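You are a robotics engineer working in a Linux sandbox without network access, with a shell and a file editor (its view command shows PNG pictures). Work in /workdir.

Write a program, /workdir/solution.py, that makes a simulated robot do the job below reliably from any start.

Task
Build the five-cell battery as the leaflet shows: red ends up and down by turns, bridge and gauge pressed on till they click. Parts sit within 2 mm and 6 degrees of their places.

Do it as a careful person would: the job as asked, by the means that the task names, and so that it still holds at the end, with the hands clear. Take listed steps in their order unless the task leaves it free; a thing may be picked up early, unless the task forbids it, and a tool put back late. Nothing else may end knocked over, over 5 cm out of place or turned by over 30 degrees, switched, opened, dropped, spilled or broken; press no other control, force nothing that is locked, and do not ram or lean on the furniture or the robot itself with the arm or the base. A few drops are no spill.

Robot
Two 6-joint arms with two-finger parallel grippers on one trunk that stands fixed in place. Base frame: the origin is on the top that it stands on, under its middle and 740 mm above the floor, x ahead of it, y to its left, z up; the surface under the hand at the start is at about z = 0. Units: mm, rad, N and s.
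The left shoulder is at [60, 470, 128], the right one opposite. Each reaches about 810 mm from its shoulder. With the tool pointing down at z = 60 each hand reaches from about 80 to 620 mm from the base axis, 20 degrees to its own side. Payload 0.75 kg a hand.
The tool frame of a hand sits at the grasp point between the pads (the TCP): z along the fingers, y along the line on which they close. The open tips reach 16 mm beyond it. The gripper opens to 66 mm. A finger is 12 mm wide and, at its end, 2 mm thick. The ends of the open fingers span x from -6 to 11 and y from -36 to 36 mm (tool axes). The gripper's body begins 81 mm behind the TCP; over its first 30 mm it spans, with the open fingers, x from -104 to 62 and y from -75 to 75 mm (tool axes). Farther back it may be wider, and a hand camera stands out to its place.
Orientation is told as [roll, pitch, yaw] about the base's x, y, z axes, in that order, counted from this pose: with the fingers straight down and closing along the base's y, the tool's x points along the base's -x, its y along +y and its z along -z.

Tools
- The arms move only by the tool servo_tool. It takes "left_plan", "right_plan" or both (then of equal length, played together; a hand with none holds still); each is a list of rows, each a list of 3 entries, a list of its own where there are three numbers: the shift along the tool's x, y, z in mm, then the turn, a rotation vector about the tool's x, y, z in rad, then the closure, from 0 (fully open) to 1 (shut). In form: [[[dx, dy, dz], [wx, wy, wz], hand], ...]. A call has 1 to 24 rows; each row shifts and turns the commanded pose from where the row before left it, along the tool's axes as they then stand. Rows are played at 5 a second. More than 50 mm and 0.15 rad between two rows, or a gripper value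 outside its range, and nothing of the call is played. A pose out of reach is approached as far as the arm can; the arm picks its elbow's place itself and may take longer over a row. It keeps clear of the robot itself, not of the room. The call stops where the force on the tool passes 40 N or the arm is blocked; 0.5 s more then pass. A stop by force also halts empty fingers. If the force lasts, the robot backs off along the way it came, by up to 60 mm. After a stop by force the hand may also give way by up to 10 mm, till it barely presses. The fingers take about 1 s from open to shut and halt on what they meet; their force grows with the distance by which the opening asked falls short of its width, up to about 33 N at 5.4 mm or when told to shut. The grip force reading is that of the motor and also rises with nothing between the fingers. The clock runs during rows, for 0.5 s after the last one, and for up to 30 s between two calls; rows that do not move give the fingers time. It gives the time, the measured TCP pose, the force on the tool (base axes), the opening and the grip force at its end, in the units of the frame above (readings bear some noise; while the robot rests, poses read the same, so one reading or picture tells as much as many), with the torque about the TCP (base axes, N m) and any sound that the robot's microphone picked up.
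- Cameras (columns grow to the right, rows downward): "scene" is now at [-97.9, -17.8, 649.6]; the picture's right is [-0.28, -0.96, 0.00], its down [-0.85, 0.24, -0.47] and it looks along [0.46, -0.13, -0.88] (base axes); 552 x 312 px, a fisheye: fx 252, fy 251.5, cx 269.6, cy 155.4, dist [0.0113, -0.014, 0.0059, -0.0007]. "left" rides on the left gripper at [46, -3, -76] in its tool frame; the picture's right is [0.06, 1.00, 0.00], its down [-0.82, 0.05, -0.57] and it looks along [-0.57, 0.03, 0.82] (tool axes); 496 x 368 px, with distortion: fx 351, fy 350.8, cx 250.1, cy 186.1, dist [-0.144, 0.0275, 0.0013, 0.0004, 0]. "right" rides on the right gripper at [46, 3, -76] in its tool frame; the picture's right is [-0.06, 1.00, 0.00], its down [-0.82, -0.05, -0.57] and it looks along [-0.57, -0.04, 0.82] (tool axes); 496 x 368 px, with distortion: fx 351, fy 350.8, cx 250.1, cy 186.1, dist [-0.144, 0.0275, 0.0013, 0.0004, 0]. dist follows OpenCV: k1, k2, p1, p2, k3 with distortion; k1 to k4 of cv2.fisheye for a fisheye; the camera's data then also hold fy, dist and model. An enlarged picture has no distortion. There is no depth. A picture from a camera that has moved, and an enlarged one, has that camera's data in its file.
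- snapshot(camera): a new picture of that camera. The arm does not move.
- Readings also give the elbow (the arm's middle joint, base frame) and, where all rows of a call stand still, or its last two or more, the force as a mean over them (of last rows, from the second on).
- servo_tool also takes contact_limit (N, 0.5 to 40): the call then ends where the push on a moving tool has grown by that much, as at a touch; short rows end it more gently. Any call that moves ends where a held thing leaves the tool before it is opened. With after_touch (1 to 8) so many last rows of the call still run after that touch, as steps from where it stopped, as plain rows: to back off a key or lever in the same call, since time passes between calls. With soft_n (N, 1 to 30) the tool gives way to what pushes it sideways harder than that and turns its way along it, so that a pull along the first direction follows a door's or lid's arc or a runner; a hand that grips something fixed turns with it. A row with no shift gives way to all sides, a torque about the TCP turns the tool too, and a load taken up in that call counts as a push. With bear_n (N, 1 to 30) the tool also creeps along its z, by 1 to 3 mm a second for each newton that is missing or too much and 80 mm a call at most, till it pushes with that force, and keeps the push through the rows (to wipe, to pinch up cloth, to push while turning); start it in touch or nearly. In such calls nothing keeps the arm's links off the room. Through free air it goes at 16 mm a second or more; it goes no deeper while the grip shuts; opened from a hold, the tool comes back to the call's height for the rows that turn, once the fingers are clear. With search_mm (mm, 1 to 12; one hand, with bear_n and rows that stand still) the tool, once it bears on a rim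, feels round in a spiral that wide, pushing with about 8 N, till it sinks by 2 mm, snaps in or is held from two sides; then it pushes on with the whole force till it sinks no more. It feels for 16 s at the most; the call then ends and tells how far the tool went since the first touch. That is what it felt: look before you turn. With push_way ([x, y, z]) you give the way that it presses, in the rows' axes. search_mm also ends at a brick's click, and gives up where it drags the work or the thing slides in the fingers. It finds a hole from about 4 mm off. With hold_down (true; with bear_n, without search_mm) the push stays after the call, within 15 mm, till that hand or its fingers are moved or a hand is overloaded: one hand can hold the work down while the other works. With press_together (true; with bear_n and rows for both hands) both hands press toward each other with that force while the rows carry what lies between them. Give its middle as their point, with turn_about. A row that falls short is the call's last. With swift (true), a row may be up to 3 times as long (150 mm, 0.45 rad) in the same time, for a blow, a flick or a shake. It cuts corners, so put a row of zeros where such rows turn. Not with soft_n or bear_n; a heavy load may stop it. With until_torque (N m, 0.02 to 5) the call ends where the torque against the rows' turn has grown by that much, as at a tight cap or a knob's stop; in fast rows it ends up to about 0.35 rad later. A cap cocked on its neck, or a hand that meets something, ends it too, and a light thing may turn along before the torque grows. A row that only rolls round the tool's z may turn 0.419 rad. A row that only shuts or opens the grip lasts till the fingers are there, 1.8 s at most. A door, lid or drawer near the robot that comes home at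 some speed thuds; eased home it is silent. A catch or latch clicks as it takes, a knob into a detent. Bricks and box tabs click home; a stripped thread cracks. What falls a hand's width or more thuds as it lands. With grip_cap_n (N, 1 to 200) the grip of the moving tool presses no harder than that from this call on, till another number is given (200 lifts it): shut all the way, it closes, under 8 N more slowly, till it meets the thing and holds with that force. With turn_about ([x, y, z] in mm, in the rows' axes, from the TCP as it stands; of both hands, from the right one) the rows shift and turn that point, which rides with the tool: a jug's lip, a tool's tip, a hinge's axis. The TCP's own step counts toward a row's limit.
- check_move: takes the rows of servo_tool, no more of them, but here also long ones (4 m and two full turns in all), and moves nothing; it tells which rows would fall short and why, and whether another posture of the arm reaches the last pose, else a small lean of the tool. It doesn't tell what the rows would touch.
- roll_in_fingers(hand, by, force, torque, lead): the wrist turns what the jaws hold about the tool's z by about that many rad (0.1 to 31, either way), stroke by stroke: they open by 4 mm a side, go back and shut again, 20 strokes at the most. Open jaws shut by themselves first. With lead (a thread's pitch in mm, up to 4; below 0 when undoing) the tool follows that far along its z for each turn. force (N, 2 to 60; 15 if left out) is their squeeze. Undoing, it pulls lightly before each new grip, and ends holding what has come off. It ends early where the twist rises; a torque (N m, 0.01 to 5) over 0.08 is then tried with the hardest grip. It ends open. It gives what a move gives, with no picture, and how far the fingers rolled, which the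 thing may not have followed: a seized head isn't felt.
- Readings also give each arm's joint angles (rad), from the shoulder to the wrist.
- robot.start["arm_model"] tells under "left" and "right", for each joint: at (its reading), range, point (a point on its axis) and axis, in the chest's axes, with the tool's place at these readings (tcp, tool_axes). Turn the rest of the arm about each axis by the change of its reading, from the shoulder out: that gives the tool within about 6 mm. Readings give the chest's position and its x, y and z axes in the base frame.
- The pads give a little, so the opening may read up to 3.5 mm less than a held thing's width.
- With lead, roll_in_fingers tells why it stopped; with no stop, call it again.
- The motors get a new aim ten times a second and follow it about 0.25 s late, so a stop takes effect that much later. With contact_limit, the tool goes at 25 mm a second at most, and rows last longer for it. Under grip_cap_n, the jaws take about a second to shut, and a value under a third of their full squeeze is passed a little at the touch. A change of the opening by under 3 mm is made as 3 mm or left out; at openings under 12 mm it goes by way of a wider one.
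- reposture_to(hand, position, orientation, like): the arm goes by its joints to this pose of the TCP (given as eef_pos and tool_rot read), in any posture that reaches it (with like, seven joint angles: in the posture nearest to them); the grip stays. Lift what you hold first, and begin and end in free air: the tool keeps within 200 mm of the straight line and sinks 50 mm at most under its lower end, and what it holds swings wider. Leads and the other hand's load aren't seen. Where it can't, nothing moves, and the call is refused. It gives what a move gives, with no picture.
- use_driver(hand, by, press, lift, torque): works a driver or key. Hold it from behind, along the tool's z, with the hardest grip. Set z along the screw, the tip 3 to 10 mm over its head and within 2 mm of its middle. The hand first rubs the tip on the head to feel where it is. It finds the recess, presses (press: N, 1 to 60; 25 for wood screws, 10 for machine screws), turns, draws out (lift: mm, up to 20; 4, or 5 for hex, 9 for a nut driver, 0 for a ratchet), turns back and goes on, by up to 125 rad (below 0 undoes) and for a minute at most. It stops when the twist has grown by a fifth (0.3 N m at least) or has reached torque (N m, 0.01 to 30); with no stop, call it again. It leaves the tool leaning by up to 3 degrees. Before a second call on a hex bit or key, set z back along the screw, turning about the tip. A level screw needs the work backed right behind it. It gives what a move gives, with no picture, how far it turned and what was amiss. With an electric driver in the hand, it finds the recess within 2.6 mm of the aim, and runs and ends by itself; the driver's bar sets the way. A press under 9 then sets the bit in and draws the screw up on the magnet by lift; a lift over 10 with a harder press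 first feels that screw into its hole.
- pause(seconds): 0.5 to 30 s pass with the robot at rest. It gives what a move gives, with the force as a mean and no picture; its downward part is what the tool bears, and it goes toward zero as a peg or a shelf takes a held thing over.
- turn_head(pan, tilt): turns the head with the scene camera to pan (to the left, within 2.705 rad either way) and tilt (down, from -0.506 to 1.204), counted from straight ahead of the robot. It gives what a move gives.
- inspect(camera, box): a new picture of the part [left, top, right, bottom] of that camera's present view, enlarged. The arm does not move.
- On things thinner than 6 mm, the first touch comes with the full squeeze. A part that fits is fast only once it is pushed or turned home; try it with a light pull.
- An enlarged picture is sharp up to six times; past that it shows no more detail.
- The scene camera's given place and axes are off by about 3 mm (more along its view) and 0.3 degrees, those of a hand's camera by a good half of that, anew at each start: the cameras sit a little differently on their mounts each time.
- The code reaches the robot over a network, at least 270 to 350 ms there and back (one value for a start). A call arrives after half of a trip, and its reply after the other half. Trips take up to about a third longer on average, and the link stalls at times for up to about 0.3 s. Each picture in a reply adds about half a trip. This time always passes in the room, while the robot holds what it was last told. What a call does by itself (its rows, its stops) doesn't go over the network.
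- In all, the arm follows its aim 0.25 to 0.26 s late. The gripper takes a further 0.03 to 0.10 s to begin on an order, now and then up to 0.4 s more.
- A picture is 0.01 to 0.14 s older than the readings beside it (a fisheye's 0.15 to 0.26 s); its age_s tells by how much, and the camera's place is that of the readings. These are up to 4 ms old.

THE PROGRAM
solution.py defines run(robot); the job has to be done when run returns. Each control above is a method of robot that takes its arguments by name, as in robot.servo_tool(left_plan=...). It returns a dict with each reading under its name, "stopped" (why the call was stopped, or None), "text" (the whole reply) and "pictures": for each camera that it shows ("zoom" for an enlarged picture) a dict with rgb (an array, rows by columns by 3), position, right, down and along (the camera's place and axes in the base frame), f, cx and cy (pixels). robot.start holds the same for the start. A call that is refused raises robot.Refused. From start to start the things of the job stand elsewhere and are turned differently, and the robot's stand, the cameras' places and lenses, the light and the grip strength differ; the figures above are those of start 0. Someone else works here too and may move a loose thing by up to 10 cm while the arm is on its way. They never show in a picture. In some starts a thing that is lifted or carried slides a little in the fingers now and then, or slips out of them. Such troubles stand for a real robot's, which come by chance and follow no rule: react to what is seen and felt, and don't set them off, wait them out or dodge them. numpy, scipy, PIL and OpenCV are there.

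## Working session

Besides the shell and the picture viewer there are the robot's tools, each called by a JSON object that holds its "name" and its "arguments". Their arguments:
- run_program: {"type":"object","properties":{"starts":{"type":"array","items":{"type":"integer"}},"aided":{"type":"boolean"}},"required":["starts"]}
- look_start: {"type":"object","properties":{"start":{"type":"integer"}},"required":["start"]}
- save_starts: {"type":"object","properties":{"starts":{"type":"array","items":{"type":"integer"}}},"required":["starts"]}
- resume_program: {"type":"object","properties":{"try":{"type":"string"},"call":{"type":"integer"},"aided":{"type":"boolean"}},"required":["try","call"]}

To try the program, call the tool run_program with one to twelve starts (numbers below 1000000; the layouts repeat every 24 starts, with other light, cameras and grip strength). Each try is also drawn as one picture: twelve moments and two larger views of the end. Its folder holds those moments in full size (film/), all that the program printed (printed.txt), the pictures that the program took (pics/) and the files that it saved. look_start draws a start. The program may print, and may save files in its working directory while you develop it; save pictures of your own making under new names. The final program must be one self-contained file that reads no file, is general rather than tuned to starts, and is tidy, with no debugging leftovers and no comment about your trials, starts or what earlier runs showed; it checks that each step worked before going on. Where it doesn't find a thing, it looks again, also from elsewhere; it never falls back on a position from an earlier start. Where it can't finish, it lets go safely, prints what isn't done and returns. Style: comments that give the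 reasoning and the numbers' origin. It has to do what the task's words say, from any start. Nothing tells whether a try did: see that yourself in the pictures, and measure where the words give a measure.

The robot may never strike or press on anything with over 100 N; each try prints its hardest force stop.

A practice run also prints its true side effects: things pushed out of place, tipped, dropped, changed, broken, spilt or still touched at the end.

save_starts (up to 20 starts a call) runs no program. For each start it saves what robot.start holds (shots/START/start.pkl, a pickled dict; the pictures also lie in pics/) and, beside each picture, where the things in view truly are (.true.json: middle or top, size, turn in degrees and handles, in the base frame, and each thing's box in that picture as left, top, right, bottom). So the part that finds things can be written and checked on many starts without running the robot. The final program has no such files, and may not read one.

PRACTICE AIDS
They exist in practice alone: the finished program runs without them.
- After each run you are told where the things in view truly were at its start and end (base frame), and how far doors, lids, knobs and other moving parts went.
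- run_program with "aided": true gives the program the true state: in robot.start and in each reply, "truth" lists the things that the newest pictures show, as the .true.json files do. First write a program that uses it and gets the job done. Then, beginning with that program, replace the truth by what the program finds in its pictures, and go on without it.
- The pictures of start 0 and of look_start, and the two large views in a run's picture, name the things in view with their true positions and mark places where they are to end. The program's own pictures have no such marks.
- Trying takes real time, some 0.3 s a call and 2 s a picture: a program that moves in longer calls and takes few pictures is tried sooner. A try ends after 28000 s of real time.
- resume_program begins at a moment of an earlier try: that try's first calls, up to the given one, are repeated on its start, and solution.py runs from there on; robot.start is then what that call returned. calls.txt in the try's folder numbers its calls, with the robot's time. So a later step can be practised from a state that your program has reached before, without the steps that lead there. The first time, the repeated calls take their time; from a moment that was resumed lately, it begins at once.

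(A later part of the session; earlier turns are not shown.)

View /workdir/tmp/a.png

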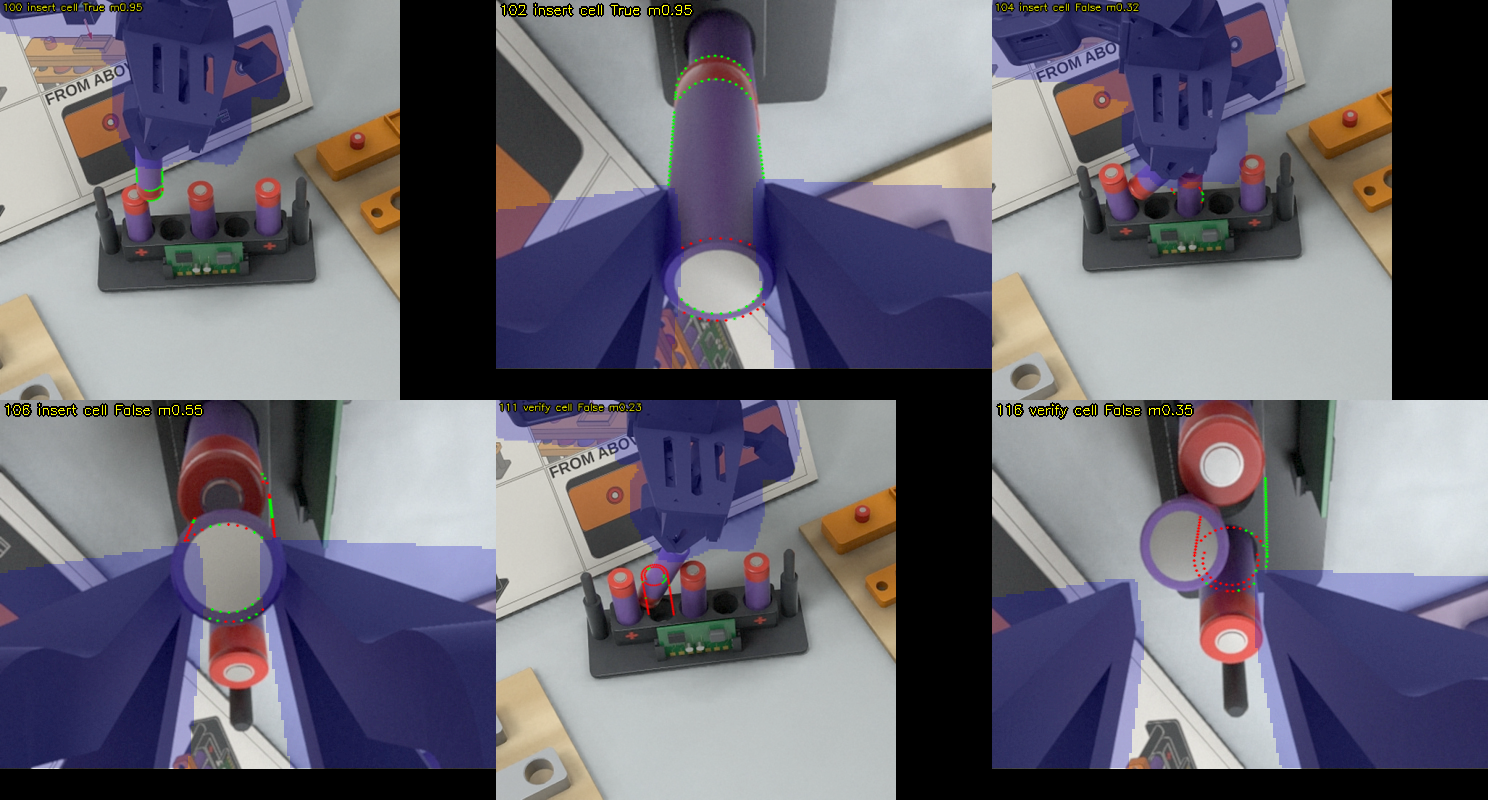

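```bash
cd /workdir; awk '{t=$1+0} t>=760 && t<=1190' runs/031_start3/log.txt | cut -c1-165 | head -230
```

```text
760s c512     follow n2 at [ 339. -192.   67.] err [0.8 0.4 1.2] dq [ 1  2 -8 -3  8  3] F [2.2, 1.8, -0.1] w 27.30
761s c513     follow n2 at [ 339. -192.   66.] err [0.7 0.  1.5] dq [-2 -2 -3  2  3 -2] F [-0.2, -0.5, 0.4] w 27.30
763s c514     follow n2 at [ 339. -192.   65.] err [0.7 0.  1.6] dq [-2 -1 -5  3  6 -3] F [-3.0, -0.2, 5.7] w 27.30
764s c515     follow n2 at [ 339. -192.   65.] err [0.8 0.1 2.8] dq [-2 -2 -7  3 10 -3] F [-1.4, -1.2, 10.8] w 27.30
764s c515 NOTE height 0.17 [ 0.39 -0.65  0.17]
764s c515 DO release
766s c516     follow n2 at [ 340. -193.   65.] err [ 0.2 -0.4  0.2] dq [ 0 -1  0 -3  0  1] F [-1.7, -1.1, -0.2] w 27.30
769s c518     follow n5 at [ 341. -193.  111.] err [ 0.3 -0.2  0.6] dq [-1 -2  1 -1 -1 -1] F [-0.5, 0.1, -2.5] w 35.40
769s c518 DO verify the spacer spacer@[ 338. -193.   53.] up[0. 0. 1.]
769s c519   #197 head holder True m0.90 q0.82 n1 moved [-0.2  1.1 -1.4] [ 0.1 -0.  -0. ] sig [1.1 1.2 0.9]
769s c519   #198 head cell True m0.83 q0.79 n1 moved [ -0.9  10.6 -12.6] [ 0.9 -0.4 -0.3] sig [0.6 0.9 0.9]
769s c519   #199 head cell True m0.83 q0.77 n1 moved [ 0.   7.7 -9.6] [ 0.2 -0.7 -0.2] sig [0.5 0.8 0.9]
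769s c519   #200 head cell True m0.87 q0.85 n1 moved [  1.1   8.3 -10.2] [ 0.5 -1.1 -0.3] sig [0.5 0.9 0.9]
769s c519   #201 head cell True m0.76 q0.83 n5 moved [-0.2 -1.   1.1] [ 0.4 -0.1 -0. ] sig [0.4 0.8 0.9]
769s c519   #202 head cell True m0.83 q0.96 n1 moved [-0.1  2.8 -3.6] [0.1 0.2 0.1] sig [0.4 0.8 0.9]
769s c519   #203 head spacer True m0.97 q0.95 n1 moved [-0.1  1.4 -1. ] [-0.1  0.  -0. ] sig [1.5 1.7 1.7]
769s c520   #204 hand holder True m0.89 q0.89 n1 moved [ 0.1 -0.1  0.1] [ 0.  -0.1  0. ] sig [0.5 0.5 0.7]
769s c520   #205 hand cell True m0.82 q0.75 n1 moved [-0.2 -0.1  0. ] [-0.2  0.   0.1] sig [0.5 0.4 0.6]
769s c520   #206 hand cell True m0.69 q0.63 n4 moved [ 1.4 -0.5  4.1] [-0.9  0.1  0.2] sig [0.5 0.3 0.6]
769s c520   #207 hand cell None m0.00 q0.00 n0 moved [0. 0. 0.] [0. 0. 0.] sig [0.4 0.4 0.6]
769s c520   #208 hand cell True m0.62 q0.84 n4 moved [ 0.3 -0.1 -1. ] [ 0.2 -0.1  0.1] sig [0.4 0.3 0.6]
769s c520   #209 hand cell True m0.80 q0.95 n1 moved [-0.  -0.  -1.4] [ 0.   0.2 -0. ] sig [0.4 0.4 0.6]
769s c520   #210 hand spacer True m0.96 q0.95 n1 moved [0.2 0.1 0.9] [ 0.2 -0.6  0. ] sig [0.5 1.  1.3]
769s c520 NOTE seat error [-0.21  0.49  0.5   0.   -0.01 -0.  ]
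769s c520 STATE c520 after call 520
769s c520 offsets deg [-0.02  0.3  -0.38  0.47  0.49 -0.39] mount [-0.92 -0.22  2.15]
769s c520 DO carry_out the bridge
769s c520 DO pick bridge@[ 355. -402.   13.] up[ 0.01 -0.01  1.  ] cost 4.4 skew 0 w32 at [ 0.  0. -4.] dir [ 0.  0. -1.]
775s c521     follow n9 at [ 357. -398.   71.] err [1.4 3.8 1.6] dq [ 9  2 -8  3  3  7] F [-2.0, -0.9, 0.2] w 44.20
775s c522   #211 hand bridge True m0.99 q0.98 n1 moved [ 0.8 -0.1  0.6] [ 0.2 -0.5 -0.1] sig [2.9 3.1 2. ]
777s c523     follow n4 at [ 354. -404.   42.] err [-1.7 -1.9 -1. ] dq [-7 -1  5  4  1 -5] F [1.4, 0.8, 0.1] w 44.20
777s c524   #212 hand bridge True m0.98 q0.97 n1 moved [-0.1 -0.2 -0.1] [ 0.2  0.  -0.1] sig [0.6 0.4 1.1]
779s c525     follow n2 at [ 357. -402.   42.] err [ 2.  -0.1 -0. ] dq [ -3   1  -1   2  -8 -11] F [0.1, 0.8, -1.6] w 44.20
781s c526     follow n2 at [ 356. -402.   43.] err [ 1.  -0.2  0.2] dq [-2  1 -2  1 -2 -1] F [2.8, 0.7, -0.4] w 44.20
782s c527     follow n2 at [ 354. -402.   41.] err [-1.5 -0.  -1. ] dq [ 0  0  4  2 -1  0] F [2.1, 0.5, 0.1] w 44.20
784s c528     follow n5 at [ 353. -402.   24.] err [-2.4 -0.6 -1. ] dq [-1 -1  6  2  1  0] F [0.8, 0.0, 0.9] w 44.20
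786s c529     follow n2 at [ 355. -402.   24.] err [-0.   0.1 -0.3] dq [ 0  0  1  1 -2  2] F [-1.5, -0.6, -1.2] w 44.20
790s c531     follow n4 at [ 358. -402.   62.] err [ 1.8 -0.4  2.3] dq [-3 -7  0  1 -5 -7] F [0.4, 0.1, -3.2] w 31.50
790s c531 DO insert the bridge @[ 337. -193.   78.] up[-0.  0.  1.]
790s c531 TROUBLE A belief shift injected [ 24. -73.]
790s c531 TROUBLE A setback: the holder is not where it was.
790s c531 STATE c531 after call 531
790s c531 DO withdraw
792s c532     follow n4 at [ 359. -402.  100.] err [ 0.5 -0.7  2.3] dq [-3 -9  2  0 -4 -6] F [-1.1, 0.1, -3.0] w 31.50
793s c533     follow n3 at [ 359. -402.  141.] err [0.1 0.1 1.7] dq [ 1 -6  0 -1 -1  0] F [0.1, 0.8, -3.3] w 31.50
798s c534     follow n16 at [ 298. -482.  261.] err [-1.8 -0.3  1.6] dq [ -5 -14   6   4  -5   0] F [-0.4, 1.0, -2.1] w 31.50
798s c534 DO take_stock
798s c535   #213 head leaflet True m0.86 q0.75 n1 moved [-0.8  0.7  3.1] [-0. -0. -0.] sig [3.5 1.7 3.5]
798s c536   #214 head parts board True m0.94 q0.91 n1 moved [ 0.8  0.7 -1.5] [-0.2  0.  -0. ] sig [3.1 3.1 0.9]
798s c537   #215 head rack True m0.89 q0.87 n1 moved [ 0.4 -0.6  0.7] [-0.3 -0.  -0.1] sig [3.  3.1 0.9]
798s c538   #216 head holder False m0.38 q0.26 n54 moved [-11.7 -48.7   2. ] [ 0.5 -0.  -1.2] sig [3.  3.1 0.8]
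798s c539   #217 head gauge True m0.96 q0.98 n1 moved [-0.6 -2.7 -3. ] [-0.2  1.4 -1. ] sig [3.1 3.5 2.1]
798s c541   #218 head holder True m0.72 q0.63 n88 moved [-0.  -3.7 -0.5] [-0.3  0.1 -0. ] sig [20.1 20.1  0.9]
798s c541 STATE c541 after call 541
798s c541 offsets deg [-0.02  0.31 -0.39  0.49  0.51 -0.39] mount [-0.93 -0.24  2.18]
798s c541 DO carry_out the bridge
798s c541 DO insert the bridge @[ 321. -187.   79.] up[ 0. -0.  1.]
817s c542     follow n19 at [ 321. -188.  118.] err [ 0.4  3.2 -7. ] dq [  9  26 -10  -7   2   8] F [-3.1, -2.6, -1.0] w 31.50
817s c543   #219 head holder True m0.65 q0.61 n43 moved [ 0.  -5.8 -1.3] [-0.  -0.1  0.1] sig [1.4 1.6 0.9]
817s c543   #220 head bridge True m0.89 q0.88 n1 moved [-0.7 -0.2  0.2] [0.1 0.1 0.1] sig [3.  2.3 3.3]
817s c544   #221 hand holder None m0.00 q0.00 n0 moved [0. 0. 0.] [0. 0. 0.] sig [2.3 2.2 1.8]
817s c544   #222 hand bridge True m0.94 q0.94 n1 moved [-0.5 -0.   0.2] [ 0.2 -0.6 -0.1] sig [1.5 0.7 2. ]
823s c545     follow n3 at [ 322. -192.  103.] err [ 0.7 -2.1 -0.1] dq [-2  1 -1 -7  6 -3] F [0.1, 0.2, 1.4] w 31.50
823s c546   #223 head holder True m0.67 q0.55 n44 moved [-0.1 -1.1 -0.8] [-0.2  0.1  0.4] sig [1.3 1.5 0.8]
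823s c546   #224 head bridge True m0.92 q0.94 n1 moved [-0.1  0.5  0. ] [-0.1  0.3  0. ] sig [0.7 1.3 1.7]
823s c547   #225 hand holder None m0.00 q0.00 n0 moved [0. 0. 0.] [0. 0. 0.] sig [1.5 1.7 1.5]
823s c547   #226 hand bridge True m0.94 q0.93 n1 moved [-0.1 -0.   0. ] [ 0.1 -0.4 -0.1] sig [0.7 0.2 0.9]
829s c548     follow n2 at [ 323. -192.  100.] err [ 1.3 -1.3  0.6] dq [-1  1 -3 -7  5 -2] F [-1.4, -0.3, 0.5] w 31.50
831s c549     follow n2 at [ 322. -191.   99.] err [ 0.5 -0.3 -0.4] dq [-2  1  0  1  0  1] F [1.7, 1.5, -0.5] w 31.50
832s c550     follow n2 at [ 322. -191.   99.] err [ 0.1 -0.8 -0.2] dq [-2  1  0  0  3 -5] F [1.6, 1.7, -2.7] w 31.50
834s c551     follow n2 at [ 322. -191.   99.] err [ 0.3 -0.7  0. ] dq [-2  0 -1  0  3 -3] F [-1.0, 0.1, -1.4] w 31.50
835s c552     follow n2 at [ 322. -191.   99.] err [ 0.7 -0.7  0.1] dq [-3  0 -1  1  1 -4] F [1.4, 1.1, -0.3] w 31.50
836s c553     follow n2 at [ 323. -191.  100.] err [ 1.3 -1.   0.3] dq [-4 -1  0  0 -1 -3] F [0.8, 1.6, -0.2] w 31.50
838s c554     follow n2 at [ 322. -191.  100.] err [ 0.4 -0.4  0.2] dq [-1 -1  0 -2  0  1] F [-0.2, -0.2, -0.6] w 31.50
839s c555     follow n2 at [ 322. -191.  100.] err [ 0.2 -0.3  0.2] dq [-2 -1  1  2 -1 -3] F [0.3, 0.9, -0.3] w 31.50
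839s c555 NOTE aim [-0.14 -0.3   8.75]
841s c556     follow n2 at [ 322. -190.   98.] err [0.6 0.  0.2] dq [ 0 -1  1 -3 -3  1] F [0.7, 0.5, 0.5] w 31.50
842s c557     follow n2 at [ 322. -191.   96.] err [-0.1 -0.6  0.3] dq [ 1 -4  4 -3 -4  3] F [0.8, 0.4, 10.4] w 31.50
844s c558     follow n2 at [ 322. -190.   96.] err [0.3 0.2 1.5] dq [ 1 -3 -1 -3  0  1] F [-3.3, -2.1, -0.1] w 31.50
845s c559     follow n2 at [ 322. -190.   96.] err [0.4 0.4 2.6] dq [ 1 -4 -4 -3  3  2] F [-0.8, -1.4, 11.4] w 31.50
845s c559 NOTE wiggle 4.82
850s c560     follow n18 at [ 323. -190.   96.] err [1.4 0.5 2.8] dq [ 1 -5 -3 -5 -1  9] F [-1.8, -1.0, -2.0] w 31.50
851s c561     follow n2 at [ 323. -190.   96.] err [1.3 0.6 3.8] dq [-1 -7 -4 -1  1  5] F [1.5, 1.9, 13.0] w 31.50
851s c561 NOTE wiggle 4.82
856s c562     follow n18 at [ 323. -189.   96.] err [1.8 0.9 3.8] dq [ 0 -7 -4 -4 -2  8] F [1.2, -0.2, 1.3] w 31.50
856s c562 NOTE wiggle 4.81
861s c563     follow n18 at [ 324. -189.   96.] err [2.8 1.2 3.9] dq [ -2  -2 -12  -3   5   6] F [0.5, 0.1, 0.6] w 31.50
861s c563 NOTE height 4.92 [ 2.25 -2.37  4.92]
861s c564   #227 head holder True m0.71 q0.60 n44 moved [-0.  -0.9 -0.9] [-0.2  0.1  0.3] sig [1.4 1.6 0.8]
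861s c564   #228 head bridge True m0.96 q0.99 n1 moved [-0.2  0.6  0.6] [-0.1  0.2 -0.1] sig [1.1 1.3 1.9]
861s c565   #229 hand holder None m0.00 q0.00 n0 moved [0. 0. 0.] [0. 0. 0.] sig [1.3 1.7 1.4]
861s c565   #230 hand bridge True m0.94 q0.94 n1 moved [ 0.1 -0.   0.2] [ 0.1 -0.3 -0.1] sig [0.7 0.2 0.9]
861s c565 NOTE height after look 4.93 [ 0.95 -0.79  4.93]
861s c565 NOTE on the rim [ 0.98 -0.38  5.49]
866s c566     follow n2 at [ 323. -190.  106.] err [0.8 0.5 2.3] dq [ 1 -6  0 -3 -4  4] F [0.2, -0.1, -3.2] w 31.50
866s c567   #231 head holder True m0.67 q0.54 n41 moved [ 0.  -1.  -0.7] [-0.1  0.2  0.3] sig [1.1 1.3 0.8]
866s c567   #232 head bridge True m0.89 q0.89 n1 moved [-0.1 -0.   0.4] [-0.2  0.1  0. ] sig [0.6 0.9 1.1]
866s c568   #233 hand holder None m0.00 q0.00 n0 moved [0. 0. 0.] [0. 0. 0.] sig [1.2 1.3 0.8]
866s c568   #234 hand bridge True m0.95 q0.94 n1 moved [ 0.1 -0.  -0. ] [ 0.  -0.3 -0.1] sig [0.5 0.2 0.7]
872s c569     follow n2 at [ 322. -190.   99.] err [ 0.1 -0.2 -0.1] dq [ 1 -3  4 -4 -6  3] F [0.6, 0.6, 0.3] w 31.50
872s c569 NOTE aim [-0.11 -0.21  8.35]
874s c570     follow n2 at [ 322. -191.   97.] err [-0.  -0.2  0. ] dq [ 1  1 -1 -3  3  2] F [-2.3, -2.2, -0.8] w 31.50
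875s c571     follow n2 at [ 323. -190.   96.] err [ 0.5 -0.2  1.8] dq [ 0 -1 -5 -3  7  0] F [0.1, 0.4, 3.2] w 31.50
876s c572     follow n2 at [ 322. -191.   96.] err [ 0.4 -0.5  2.2] dq [ 0 -4 -3 -4  5  0] F [0.1, -0.9, 13.2] w 31.50
876s c572 NOTE wiggle 5.44
881s c573     follow n18 at [ 324. -190.   96.] err [2.3 0.5 2.1] dq [-1  1 -9 -5  4  1] F [1.9, 1.9, 3.0] w 31.50
882s c574     follow n2 at [ 324. -190.   95.] err [2.1 0.5 3.1] dq [ 0 -6 -3 -6 -3  3] F [1.7, 1.3, 11.0] w 31.50
882s c574 NOTE wiggle 5.12
887s c575     follow n18 at [ 324. -188.   96.] err [1.6 2.  3.4] dq [  4   0 -12  -7   7  10] F [-0.4, -1.6, -0.3] w 31.50
889s c576     follow n3 at [ 324. -188.   96.] err [1.6 1.9 4.5] dq [  1  -4 -10  -1   5   5] F [-1.2, -0.1, 10.8] w 31.50
889s c576 NOTE wiggle 5.32
893s c577     follow n18 at [ 324. -189.   96.] err [2.5 1.  4.4] dq [  0  -5 -10  -7   4   5] F [1.2, 0.3, 2.4] w 31.50
893s c577 NOTE height 5.23 [ 1.92 -2.15  5.23]
893s c578   #235 head holder True m0.70 q0.60 n42 moved [ 0.1 -1.1 -0.9] [-0.1  0.1  0.3] sig [1.4 1.6 0.8]
893s c578   #236 head bridge True m0.96 q0.99 n1 moved [ 0.  -0.1  0.2] [-0.1  0.2 -0.1] sig [1.1 0.8 1.4]
893s c579   #237 hand holder None m0.00 q0.00 n0 moved [0. 0. 0.] [0. 0. 0.] sig [1.2 1.3 0.8]
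893s c579   #238 hand bridge True m0.95 q0.96 n1 moved [-0.   0.  -0.1] [-0.  -0.2 -0.1] sig [0.6 0.2 0.8]
893s c579 NOTE height after look 5.37 [ 0.79 -1.03  5.37]
893s c579 NOTE on the rim [ 0.81 -0.95  5.5 ]
899s c580     follow n2 at [ 324. -190.  104.] err [1.8 0.1 0.8] dq [-2  3 -7 -2  4  3] F [0.3, 0.4, -2.8] w 31.50
899s c581   #239 head holder True m0.67 q0.56 n41 moved [-3.8 -4.6 -6.8] [-0.2  0.2  0. ] sig [1.1 1.3 0.8]
899s c581   #240 head bridge True m0.89 q0.89 n1 moved [0.  0.  0.1] [-0.2  0.1  0. ] sig [0.6 0.8 1.1]
899s c582   #241 hand holder None m0.00 q0.00 n0 moved [0. 0. 0.] [0. 0. 0.] sig [1.2 1.3 0.7]
899s c582   #242 hand bridge True m0.95 q0.94 n1 moved [-0. -0. -0.] [-0.1 -0.2 -0.1] sig [0.5 0.2 0.6]
904s c583     follow n2 at [ 323. -190.   99.] err [0.6 0.8 0.7] dq [ 2  3 -7 -3  6  7] F [0.7, -0.6, 0.9] w 31.50
906s c584     follow n2 at [ 322. -190.   99.] err [ 0.2 -0.   0.8] dq [ 1 -2  0 -3 -1 -7] F [2.7, 2.9, -0.2] w 31.50
906s c584 NOTE aim [ 0.07 -0.22  9.3 ]
907s c585     follow n2 at [ 322. -191.   96.] err [-0.7 -0.3 -0.4] dq [-1 -1  3  3 -1 -2] F [-0.6, -0.4, 2.8] w 31.50
908s c586     follow n2 at [ 322. -191.   96.] err [-0.4 -0.4  1.2] dq [-1 -3  0  1  3 -2] F [-2.2, -1.8, 2.1] w 31.50
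910s c587     follow n2 at [ 323. -190.   96.] err [0.5 0.2 2. ] dq [ 0 -4 -2 -1  2  0] F [-1.1, -0.7, 13.6] w 31.50
910s c587 NOTE wiggle 5.59
914s c588     follow n18 at [ 324. -190.   96.] err [ 2.1 -0.   2.1] dq [-3 -3 -4 -1 -1 -1] F [1.3, -0.3, 1.7] w 31.50
916s c589     follow n2 at [ 324. -190.   95.] err [2.  0.1 3.1] dq [-2 -5 -5 -3  1  1] F [0.0, -1.6, 13.3] w 31.50
916s c589 NOTE wiggle 5.48
921s c590     follow n18 at [ 324. -190.   95.] err [1.9 0.4 3. ] dq [-1 -5 -3 -3 -2  3] F [0.7, 0.0, 5.2] w 31.50
921s c590 NOTE wiggle 5.37
925s c591     follow n18 at [ 324. -190.   96.] err [1.4 0.4 3.1] dq [-1 -8 -1 -3 -4  2] F [1.0, 0.4, 0.3] w 31.50
927s c592     follow n2 at [ 323. -190.   96.] err [1.3 0.9 4.3] dq [ 0 -9 -4 -1  0  0] F [0.8, 1.3, 14.4] w 31.50
927s c592 NOTE height 5.50 [ 1.48 -1.02  5.5 ]
927s c593   #243 head holder True m0.72 q0.72 n42 moved [ 0.1 -4.8 -0.9] [-0.  -0.  -0.4] sig [1.4 1.6 0.8]
927s c593   #244 head bridge True m0.96 q0.98 n1 moved [-0.2  0.  -0. ] [-0.1  0.4 -0.1] sig [1.1 0.8 1.4]
927s c594   #245 hand holder None m0.00 q0.00 n0 moved [0. 0. 0.] [0. 0. 0.] sig [1.2 1.2 0.7]
927s c594   #246 hand bridge True m0.95 q0.96 n1 moved [0. 0. 0.] [-0.  -0.1 -0.1] sig [0.5 0.2 0.8]
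927s c594 NOTE height after look 5.32 [ 0.1  -0.16  5.32]
927s c594 NOTE on the rim [ 0.12 -0.09  5.46]
932s c595     follow n2 at [ 323. -191.  104.] err [ 1.1 -0.5  0.7] dq [ -2  -2   0  -1  -2 -10] F [0.3, 0.0, -2.3] w 31.50
932s c596   #247 head holder True m0.68 q0.60 n41 moved [-3.7 -4.5 -6.6] [-0.2  0.2  0. ] sig [1.1 1.3 0.8]
932s c596   #248 head bridge True m0.91 q0.93 n1 moved [ 0.2  0.1 -0.3] [-0.2  0.1 -0. ] sig [0.6 0.8 1. ]
932s c597   #249 hand holder None m0.00 q0.00 n0 moved [0. 0. 0.] [0. 0. 0.] sig [1.1 1.2 0.6]
932s c597   #250 hand bridge True m0.95 q0.94 n1 moved [-0.1 -0.   0.1] [-0.  -0.2 -0. ] sig [0.5 0.2 0.6]
938s c598     follow n2 at [ 322. -190.   97.] err [-0.3  0.7 -1.3] dq [ 3  4 -1 -2 -1  5] F [0.6, 0.1, 0.6] w 31.50
939s c599     follow n2 at [ 322. -190.  100.] err [-0.4  0.7  1. ] dq [ 2 -2 -1 -1  0 -1] F [2.6, 2.4, -1.1] w 31.50
941s c600     follow n2 at [ 324. -191.   97.] err [ 1.2 -0.8 -1.4] dq [-5  2  2  2 -5 -4] F [-1.4, -0.4, -0.3] w 31.50
942s c601     follow n2 at [ 323. -191.  100.] err [ 0.9 -0.2  1. ] dq [-1  0 -3 -2  3 -6] F [-0.2, -0.5, -3.2] w 31.50
944s c602     follow n2 at [ 322. -190.   98.] err [-0.2  0.1 -0.8] dq [ 1  0  3  0 -4  2] F [0.0, 0.7, -0.2] w 31.50
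944s c602 NOTE aim [0.1  0.19 7.74]
945s c603     follow n2 at [ 323. -191.   96.] err [ 0.9 -0.2 -0.3] dq [ -2   1  -1   1  -2 -10] F [-2.1, -1.4, 0.3] w 31.50
946s c604     follow n2 at [ 324. -190.   96.] err [1.1 0.2 1.3] dq [ 2 -1 -3 -7  0 -3] F [0.9, 0.3, 6.1] w 31.50
948s c605     follow n2 at [ 324. -190.   96.] err [1.1 0.1 2.5] dq [ 0 -4 -4 -4  2 -3] F [1.3, 0.6, 12.9] w 31.50
948s c605 NOTE wiggle 5.72
952s c606     follow n18 at [ 324. -190.   96.] err [1.2 0.7 2.5] dq [-1 -4 -4 -1  0 -3] F [1.4, 1.7, 0.2] w 31.50
954s c607     follow n2 at [ 323. -190.   95.] err [0.9 0.6 3.4] dq [ 0 -7 -2 -2  0 -2] F [-0.8, -1.9, 11.0] w 31.50
954s c607 NOTE wiggle 5.42
959s c608     follow n18 at [ 324. -189.   96.] err [1.8 1.1 3.6] dq [ 1 -5 -6 -4  0  6] F [0.4, 0.2, 1.4] w 31.50
959s c608 NOTE wiggle 5.61
963s c609     follow n18 at [ 324. -190.   96.] err [1.5 0.4 3.5] dq [ 0 -8 -2 -3 -3  1] F [-0.4, -0.9, 0.8] w 31.50
965s c610     follow n3 at [ 324. -190.   95.] err [1.6 0.7 4.6] dq [ 0 -9 -5 -3  1  1] F [0.2, -1.8, 13.9] w 31.50
965s c610 NOTE height 5.44 [ 1.44 -1.43  5.44]
965s c611   #251 head holder True m0.70 q0.60 n42 moved [ 0.1 -0.8 -0.8] [-0.1  0.1  0.2] sig [1.3 1.5 0.8]
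965s c611   #252 head bridge True m0.96 q0.99 n1 moved [-0.   0.1 -0.1] [-0.1  0.4 -0.1] sig [1.1 0.8 1.4]
965s c612   #253 hand holder None m0.00 q0.00 n0 moved [0. 0. 0.] [0. 0. 0.] sig [1.2 1.2 0.6]
965s c612   #254 hand bridge True m0.94 q0.95 n1 moved [-0.   0.   0.1] [ 0.1 -0.1 -0. ] sig [0.5 0.2 0.8]
965s c612 NOTE height after look 5.35 [0.27 0.02 5.35]
965s c612 NOTE on the rim [0.3  0.07 5.47]
965s c612 TROUBLE A setback: the bridge does not go in.
965s c612 STATE c612 after call 612
965s c612 DO withdraw
971s c613     follow n4 at [ 325. -189.  132.] err [2.4 1.5 1.2] dq [ 1  3 -8 -5 -3  3] F [-0.2, -0.9, -3.1] w 31.50
973s c614     follow n2 at [ 327. -187.  141.] err [1.6 1.4 1.2] dq [ 0  0 -4 -1 -6 -1] F [0.1, -0.2, -3.5] w 31.50
978s c615     follow n19 at [ 294. -481.  261.] err [-6.1  0.8  1.9] dq [ -9 -28  16  14  -1 -12] F [2.4, -0.1, 1.7] w 31.50
978s c615 DO take_stock
978s c616   #255 head leaflet True m0.86 q0.74 n1 moved [-0.5  0.8  3. ] [0. 0. 0.] sig [3.5 1.7 3.5]
978s c617   #256 head parts board True m0.96 q0.93 n1 moved [ 0.9  0.8 -1.7] [-0.2 -0.  -0.1] sig [3.1 3.1 0.8]
978s c618   #257 head rack True m0.89 q0.87 n1 moved [ 0.1 -0.7  0.9] [-0.4 -0.   0. ] sig [3.  3.1 0.8]
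978s c619   #258 head holder True m0.68 q0.62 n55 moved [ 0.  -4.8 -0.8] [ 0.1 -0.8 -0. ] sig [3.2 3.2 0.8]
978s c620   #259 head spacer False m0.62 q0.63 n7 moved [  0.6 -14.3  -1.1] [-0.1 -0.  -0.3] sig [1.3 1.6 0.9]
978s c621   #260 head cell False m0.47 q0.38 n11 moved [  0.1 -10.6 -13.2] [ 1.7  0.8 -0.7] sig [1.3 1.9 0.8]
978s c622   #261 head cell False m0.48 q0.37 n10 moved [  0.5 -10.1 -13. ] [ 0.4 -0.9  0.6] sig [1.3 1.9 0.8]
978s c623   #262 head cell False m0.45 q0.28 n10 moved [ 0.4 -5.2 -6.5] [ 0.6 -0.8  0.3] sig [1.3 1.6 0.8]
978s c624   #263 head cell False m0.29 q0.22 n7 moved [  1.5  -9.4 -14.7] [-0.3 -0.8 -0.2] sig [1.3 1.7 0.8]
978s c625   #264 head cell False m0.29 q0.25 n9 moved [ -0.7  -8.7 -13.4] [ 1.  -0.6  0.4] sig [1.3 1.7 0.9]
978s c626   #265 head gauge True m0.96 q0.97 n1 moved [ 0.  -1.1 -1.3] [ 0.  -0.6  0.5] sig [3.1 3.5 2.2]
978s c627   #266 head cell False m0.52 q0.35 n12 moved [ 4.3 26.6 45.3] [ 4.8 -1.1  1.3] sig [1.6 2.1 1.3]
978s c629   #267 head spacer True m0.72 q0.64 n82 moved [ 0.4 -6.6  9. ] [-0.4  1.8  1.3] sig [20.  20.1  4.1]
978s c634   #268 head cell True m0.77 q0.89 n82 moved [ 6.9  3.3 -8.9] [ 0.6 -1.1 -0. ] sig [20.1 20.   4. ]
978s c640   #269 head cell True m0.81 q0.90 n1 moved [ 5.4  0.3 -6.3] [-0.2 -0.7 -0. ] sig [20.1 20.   4. ]
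978s c645   #270 head cell True m0.73 q0.82 n82 moved [  9.2   0.3 -11.8] [ 0.2 -0.8  0. ] sig [20.1 20.   4.1]
978s c649   #271 head cell True m0.72 q0.82 n82 moved [ 0.2 -0.2  0.4] [-0.1 -0.   0. ] sig [20.1 20.   4. ]
978s c651   #272 head cell True m0.74 q0.86 n82 moved [ 2.  -3.7  9.9] [ -3.3 -10.   -0.2] sig [20.1 20.   4. ]
978s c651 STATE c651 after call 651
978s c651 offsets deg [ 0.13  0.31 -0.48  0.31  0.72 -0.43] mount [-0.96 -0.29  2.09]
978s c651 DO carry_out a cell, red end up, in socket 1
978s c651 DO set_aside
978s c651 DO put_down @[ 140. -230.    6.] up[0. 0. 1.]
1127s c652     follow n12 at [ 146. -226.   49.] err [ 3.1  3.1 -3.1] dq [  1  29 -18 -15   4   9] F [-0.4, -1.7, 0.2] w 31.50
1127s c653   #273 head bridge True m0.97 q0.99 n1 moved [-0.1  0.6 -1.2] [ 0.1  0.7 -0.1] sig [2.8 1.9 2.7]
1127s c654   #274 hand bridge True m0.97 q0.95 n1 moved [-0.2  0.  -0.2] [-0.  -0.7  0. ] sig [1.4 0.4 1.8]
1130s c655     follow n4 at [ 142. -231.   22.] err [-1.6 -1.1 -1.5] dq [ 5  1  6 -1 -5  8] F [-0.4, -0.3, 1.2] w 31.50
1131s c656     follow n2 at [ 143. -228.   22.] err [-0.3  1.4  0.1] dq [ 0  3 -3  5  0 -2] F [-1.0, -2.4, -0.8] w 31.50
1133s c657     follow n2 at [ 144. -230.   20.] err [ 0.6 -0.3 -0.2] dq [ 0  1 -1 -5  1  4] F [0.4, 0.5, 0.8] w 31.50
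1134s c658     follow n2 at [ 143. -229.   18.] err [-0.5  0.3 -0.9] dq [ 1  4 -1  3 -1 -1] F [-0.3, -0.8, 4.0] w 31.50
1136s c659     follow n2 at [ 143. -229.   18.] err [-0.5  0.4  0.6] dq [ 1  0 -3  3  5 -1] F [0.4, 0.0, 4.4] w 31.50
1137s c660     follow n2 at [ 143. -229.   18.] err [-0.5  0.3  1.7] dq [ 1 -5 -1  3  5  0] F [-2.5, -1.2, 17.1] w 31.50
1137s c660 DO release
1138s c661     follow n2 at [ 142. -229.   18.] err [-0.6  0.1  0.3] dq [ 3  0 -1 -1  4  6] F [-0.7, -1.5, 0.0] w 31.50
1142s c663     follow n5 at [ 141. -228.   66.] err [-0.4  0.7  2.8] dq [  1 -11   0   2   1   0] F [0.3, 0.5, -2.3] w 39.50
1142s c664   #275 hand bridge True m0.99 q0.98 n1 moved [ 1.3 -0.2  1. ] [ 0.4 -0.2  0.1] sig [3.1 3.  0.9]
1142s c664 DO pick cell@[ 321. -238.   38.] up[-0.01  0.01  1.  ] cost 4.0 skew 0 w18 at [ 0.  0. 16.] dir [ 0.  0. -1.]
1161s c665     follow n9 at [ 321. -236.  119.] err [-1.   0.7  3.7] dq [ -1  -6  -6   9  10 -13] F [-2.5, -1.7, -1.0] w 34.60
1161s c666   #276 hand cell True m0.68 q0.61 n82 moved [-0.5  0.1  2.5] [2.6 0.4 0.1] sig [3.3 3.2 1.7]
1168s c667     follow n5 at [ 320. -236.   88.] err [-1.5  1.1 -1.1] dq [ 5  1  3  1 -3  9] F [0.0, 0.0, 2.0] w 34.60
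1168s c668   #277 hand cell True m0.63 q0.56 n83 moved [-0.   0.2  1.5] [ 3.  -0.2  0.1] sig [1.  1.1 1.7]
1174s c669     follow n2 at [ 321. -235.   89.] err [-0.9  1.8 -0.1] dq [ 3 -1  2  6 -5  5] F [2.5, 2.7, -0.3] w 34.60
1175s c670     follow n2 at [ 322. -236.   90.] err [0.3 0.7 1.4] dq [ 0 -2 -3  2  2 -5] F [-2.1, -1.8, -0.9] w 34.60
1178s c671     follow n6 at [ 323. -237.   69.] err [ 1.4 -0.  -1.4] dq [-1  7 -4 -3  0  3] F [1.1, 0.5, 1.3] w 34.60
1179s c672     follow n2 at [ 323. -236.   72.] err [0.6 0.7 0.8] dq [ 2  0 -3 -4  0  3] F [2.2, 1.5, -1.5] w 34.60
1180s c673 TROUBLE A setback: the fingers missed the cell.
1180s c673 STATE c673 after call 673
1180s c673 DO withdraw
1184s c675     follow n4 at [ 320. -237.  102.] err [-1.3 -0.4  0.9] dq [ 0 -7  5  2 -1  0] F [0.5, 0.2, -2.7] w 34.30
```

```bash
cd /workdir; for s in 1 2 7 11; do echo "== $s"; grep -B4 -A1 "left the tool" runs/031_start$s/log.txt | cut -c1-170; grep -A200 "left the tool" runs/031_start$s/log.txt | grep -E "DO (pick|put|insert|press)|TROUBLE" | head -4 | cut -c1-170; done; echo; awk '{t=$1+0} t>=74 && t<=175' runs/031_start1/log.txt | grep -v "follow n" | cut -c1-170
```

```text
== 1
66s c33     follow n2 at [ 237. -372.   71.] err [3.2 0.8 0.9] dq [-4  1 -5 -2 -7 -2] F [-0.8, 0.2, -2.1] w 17.90
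68s c34     follow n2 at [ 234. -372.   70.] err [0.5 1.1 0.6] dq [ 1  0 -3  2  0  0] F [1.1, 0.7, 0.2] w 17.90
69s c35     follow n2 at [ 235. -374.   70.] err [ 1.3 -0.9  0.3] dq [ -9   0  -2   2  -1 -10] F [0.8, 1.2, 1.0] w 17.90
71s c36     follow n5 at [ 233. -372.   51.] err [ 0.4  0.2 -0.8] dq [ 3  7 -3 -4  1  4] F [0.5, 0.9, 2.5] w 17.90
74s c38 TEXT servo_tool ['stopped in row 5 (right hand): the held thing left the tool; the commanded pose is now the measured one']
74s c38     follow n4 at [ 235. -372.   87.] err [1.4 0.9 1.1] dq [-2  2 -6  3  2 -7] F [1.2, 0.1, -2.7] w 0.00
74s c38 TROUBLE A setback: the part has left the fingers.
83s c57 DO pick card@[ 230. -356.   25.] up[ 0.02 -0.    1.  ] cost 3.5 skew 0 w1.6 at [ 0.  0. 10.] dir [ 0.  0. -1.]
114s c67 DO insert the card @[ 318. -169.   25.] up[-0. -0.  1.]
164s c96 DO pick cell@[ 239. -101.    9.] up[-0.94 -0.34 -0.01] cost 7.9 skew 0 w18 at [-0. -2. 17.] dir [-0.  -0.6 -0.8]
== 2
588s c373   #158 hand spacer True m0.90 q0.84 n1 moved [-0.7  0.7 -2.1] [1.3 1.5 0.2] sig [3.3 3.  1.8]
591s c374     follow n4 at [ 260. -326.   40.] err [ 0.6 -0.2 -0.6] dq [-2  6 -4  1  4 -7] F [0.6, -0.4, 2.2] w 44.10
591s c375   #159 hand spacer True m0.90 q0.80 n1 moved [-0.8  0.1 -0.7] [ 0.2 -0.1  0.2] sig [0.7 0.4 1.1]
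593s c376     follow n5 at [ 261. -326.   22.] err [ 0.8  0.7 -0.8] dq [ 3  6 -3 -5 -2  4] F [0.5, 0.0, 2.6] w 44.10
596s c378 TEXT servo_tool ['stopped in row 5 (right hand): the held thing left the tool; the commanded pose is now the measured one']
596s c378     follow n4 at [ 261. -325.   57.] err [-0.3  0.3  0.3] dq [ 2 -4  2  0 -3  4] F [0.5, 1.4, -2.2] w 0.00
596s c378 TROUBLE A setback: the part has left the fingers.
604s c396 DO pick spacer@[ 256. -329.   11.] up[ 0.02 -0.01  1.  ] cost 5.1 skew 0 w28 at [ 0.  0. -2.] dir [ 0.  0. -1.]
628s c405 DO insert the spacer @[ 321. -195.   52.] up[-0.  0.  1.]
667s c435 DO pick bridge@[ 389. -359.   12.] up[ 0.18 -0.01  0.98] cost 4.1 skew 0 w32 at [ 0.  0. -4.] dir [ 0.  0. -1.]
== 7
692s c437     follow n5 at [ 359. -405.   41.] err [ 0.   0.2 -2.3] dq [ 2 12 -6 -3  6  2] F [0.1, -1.0, 2.6] w 44.40
692s c438   #192 hand bridge True m0.98 q0.98 n1 moved [0.4 0.1 0. ] [ 0.1  0.  -0.1] sig [0.6 0.4 1.1]
694s c439     follow n2 at [ 358. -405.   42.] err [-0.2  0.5 -0.3] dq [ 1 -1  3  1 -4 -1] F [3.7, 0.2, 0.3] w 44.40
697s c440     follow n5 at [ 360. -406.   25.] err [1.  0.4 0.2] dq [ 0  1 -2  1 -2 -2] F [-0.4, -0.5, 1.7] w 44.40
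700s c442 TEXT servo_tool ['stopped in row 5 (right hand): the held thing left the tool; the commanded pose is now the measured one']
700s c442     follow n4 at [ 360. -404.   60.] err [1.  0.4 0.2] dq [ 1  1 -2 -1 -2  5] F [1.2, 0.0, -1.9] w 0.00
700s c442 TROUBLE A setback: the part has left the fingers.
710s c460 DO pick bridge@[ 357. -411.   13.] up[ 0.01 -0.01  1.  ] cost 4.2 skew 0 w32 at [ 0.  0. -4.] dir [ 0.  0. -1.]
734s c467 DO insert the bridge @[ 277. -182.   79.] up[-0.  0.  1.]
763s c497 DO pick gauge@[ 200. -513.    9.] up[-0.04 -0.07  1.  ] cost 5.7 skew 0 w34 at [-0. -1.  1.] dir [-0.   -0.34 -0.94]
== 11
875s c603 TROUBLE A belief shift injected [-31. -46.]
875s c603 TROUBLE A setback: the holder is not where it was.
875s c603 STATE c603 after call 603
875s c603 DO withdraw
877s c604 TEXT servo_tool ['stopped in row 5 (right hand): the held thing left the tool; the commanded pose is now the measured one']
877s c604     follow n4 at [ 395. -410.   87.] err [-1.3 -0.4 -1.9] dq [ 1  1  6 -2 -3  1] F [0.2, 0.1, -2.6] w 0.00
877s c604 TROUBLE A setback: the part has left the fingers.
886s c618 DO pick bridge@[ 393. -409.   11.] up[ 0.19 -0.01  0.98] cost 5.3 skew 0 w32 at [ 0.  0. -4.] dir [ 0.  0. -1.]
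913s c626 DO insert the bridge @[ 272. -168.   79.] up[-0.  0.  1.]
947s c661 DO pick gauge@[ 201. -503.   12.] up[-0.35 -0.24  0.9 ] cost 9.7 skew -0.2 w34 at [-0. -1.  1.] dir [-0.  -0.6 -0.8]

74s c38 TEXT servo_tool ['stopped in row 5 (right hand): the held thing left the tool; the commanded pose is now the measured one']
74s c38 TROUBLE A setback: the part has left the fingers.
74s c38 STATE c38 after call 38
74s c38 DO withdraw
83s c42 DO take_stock
83s c43   #21 head leaflet True m0.92 q0.86 n1 moved [-0.3  0.5  2.8] [-0.9  0.4 -0.1] sig [3.5 1.7 4.3]
83s c44   #22 head parts board True m0.93 q0.88 n1 moved [ 0.3 -0.1 -0.3] [0.1 0.2 0.2] sig [3.2 3.2 1.8]
83s c45   #23 head rack True m0.93 q0.90 n1 moved [ 0.4 -2.3  3.7] [-0.2  0.1  0. ] sig [3.1 3.3 1.8]
83s c46   #24 head holder True m0.98 q0.96 n1 moved [0.1 0.  0.1] [ 0.1 -0.3 -0. ] sig [3.2 3.  1.6]
83s c47   #25 head bridge True m0.99 q0.99 n1 moved [-3.5 -3.7  5. ] [0.1 0.  0.1] sig [3.3 3.2 1.9]
83s c48   #26 head spacer True m0.98 q0.97 n1 moved [-1.8 -2.3  2.8] [-0.1  0.1  0.2] sig [3.2 3.2 1.9]
83s c49   #27 head cell True m0.96 q0.93 n1 moved [  3.  -10.2  -3. ] [0.6 0.1 0. ] sig [3.1 2.1 3.1]
83s c50   #28 head cell True m0.97 q0.95 n1 moved [ 1.4 -5.3 -2. ] [ 0.  0. -0.] sig [3.1 1.9 3.1]
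83s c51   #29 head cell True m0.87 q0.97 n1 moved [ 3.9 -2.4  7. ] [ 0.5  0.5 -0. ] sig [3.4 3.2 2.1]
83s c52   #30 head cell True m0.90 q0.95 n1 moved [ 2.8 -2.3  5.1] [-0.   0.1  0. ] sig [3.4 3.3 2. ]
83s c53   #31 head cell True m0.89 q0.80 n1 moved [-0.  -0.2  0.2] [-0.1 -0.2 -0. ] sig [3.2 3.4 1.9]
83s c54   #32 head gauge True m0.92 q0.89 n1 moved [ 1.3 -1.3  2.9] [-0.1  0.   0.2] sig [3.  3.2 2.2]
83s c55   #33 head card False m0.22 q0.44 n8 moved [-25.8   3.8  37.3] [0.4 1.3 1.7] sig [1.5 1.1 1.8]
83s c57   #34 head card True m0.73 q0.69 n80 moved [-0.  -1.  -1.7] [-6.2  2.6 -0.2] sig [20.1 20.1  4.4]
83s c57 STATE c57 after call 57
83s c57 offsets deg [-0.87 -0.39  0.31  4.58 -2.95  0.92] mount [-1.15  0.04  1.12]
83s c57 DO carry_out the card
83s c57 DO pick card@[ 230. -356.   25.] up[ 0.02 -0.    1.  ] cost 3.5 skew 0 w1.6 at [ 0.  0. 10.] dir [ 0.  0. -1.]
100s c59   #35 hand card True m0.87 q0.85 n1 moved [1.2 1.2 0.1] [ 0.2 -0.1 -0.7] sig [3.6 3.9 2.1]
103s c61   #36 hand card True m0.86 q0.85 n1 moved [0.2 0.2 0.3] [ 0.1  0.1 -0.1] sig [0.8 0.4 1.6]
114s c67 DO insert the card @[ 318. -169.   25.] up[-0. -0.  1.]
118s c69   #37 head holder True m0.97 q0.94 n1 moved [-0.5  0.1  0.9] [-0.1 -0.2 -0. ] sig [1.1 0.4 1.5]
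118s c69   #38 head card True m0.89 q0.90 n10 moved [-3.2  2.1  7.6] [ 2.1  1.7 -0.1] sig [3.6 2.3 3.4]
118s c70   #39 hand holder True m0.97 q0.95 n1 moved [-0.3 -0.2 -0. ] [-0.4 -0.1  0.1] sig [2.1 1.8 2.2]
118s c70   #40 hand card True m0.88 q0.91 n1 moved [-0.3  0.6 -0. ] [-0.4 -0.6  0.2] sig [1.9 0.8 2.3]
121s c72   #41 head holder True m0.97 q0.95 n1 moved [-0.2  0.1  0.6] [-0.1 -0.3 -0. ] sig [1.1 0.6 1.5]
121s c72   #42 head card True m0.81 q0.91 n34 moved [-4.   0.9  5.3] [ 1.7  2.4 -0.1] sig [1.4 0.6 2.7]
121s c73   #43 hand holder True m0.96 q0.94 n1 moved [ 0.1 -0.3  0.3] [-0.2 -0.2  0. ] sig [0.6 0.5 1.3]
121s c73   #44 hand card True m0.94 q0.89 n1 moved [-0.1  0.1  0.2] [-0.6 -0.3  0.2] sig [0.9 0.4 1.8]
131s c78 NOTE aim [ 0.32 -0.23 21.07]
144s c87 NOTE wiggle 4.39
150s c89 NOTE wiggle 4.33
154s c90 NOTE wiggle 4.23
159s c91 NOTE height 4.14 [1.1  1.46 4.14]
159s c91 DO release
164s c94 DO verify the card card@[ 319. -168.   29.] up[-0.01  0.    1.  ]
164s c95   #45 head holder True m0.96 q0.94 n1 moved [1.3 1.4 1. ] [-0.1 -0.2  0. ] sig [1.4 1.1 1.5]
164s c95   #46 head card True m0.80 q0.91 n15 moved [-1.6  0.2  2.7] [ 1.4  0.9 -0.1] sig [1.8 1.6 2.1]
164s c96   #47 hand holder True m0.96 q0.94 n1 moved [0.3 0.5 0. ] [-0.1 -0.2  0.2] sig [0.7 0.6 1.1]
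164s c96   #48 hand card True m0.92 q0.88 n1 moved [-0.2  0.1  0.8] [ 0.4 -0.1  0.1] sig [1.1 0.8 1.6]
164s c96 NOTE seat error [ 0.12 -0.4   0.3   0.02  0.01 -0.  ]
164s c96 STATE c96 after call 96
164s c96 offsets deg [-0.95 -0.53  0.33  4.61 -2.98  0.89] mount [-1.54 -0.04  1.51]
164s c96 DO carry_out a cell, red end up, in socket 1
164s c96 DO pick cell@[ 239. -101.    9.] up[-0.94 -0.34 -0.01] cost 7.9 skew 0 w18 at [-0. -2. 17.] dir [-0.  -0.6 -0.8]
171s c98   #49 hand cell True m0.94 q0.89 n2 moved [ 3.7 -2.9  2.1] [-1.2 -0.2  0.3] sig [3.6 2.5 3.4]
173s c100   #50 hand cell True m0.95 q0.90 n1 moved [-0.1  0.2  0.1] [-0.1 -0.  -0. ] sig [0.5 0.8 2.2]
```

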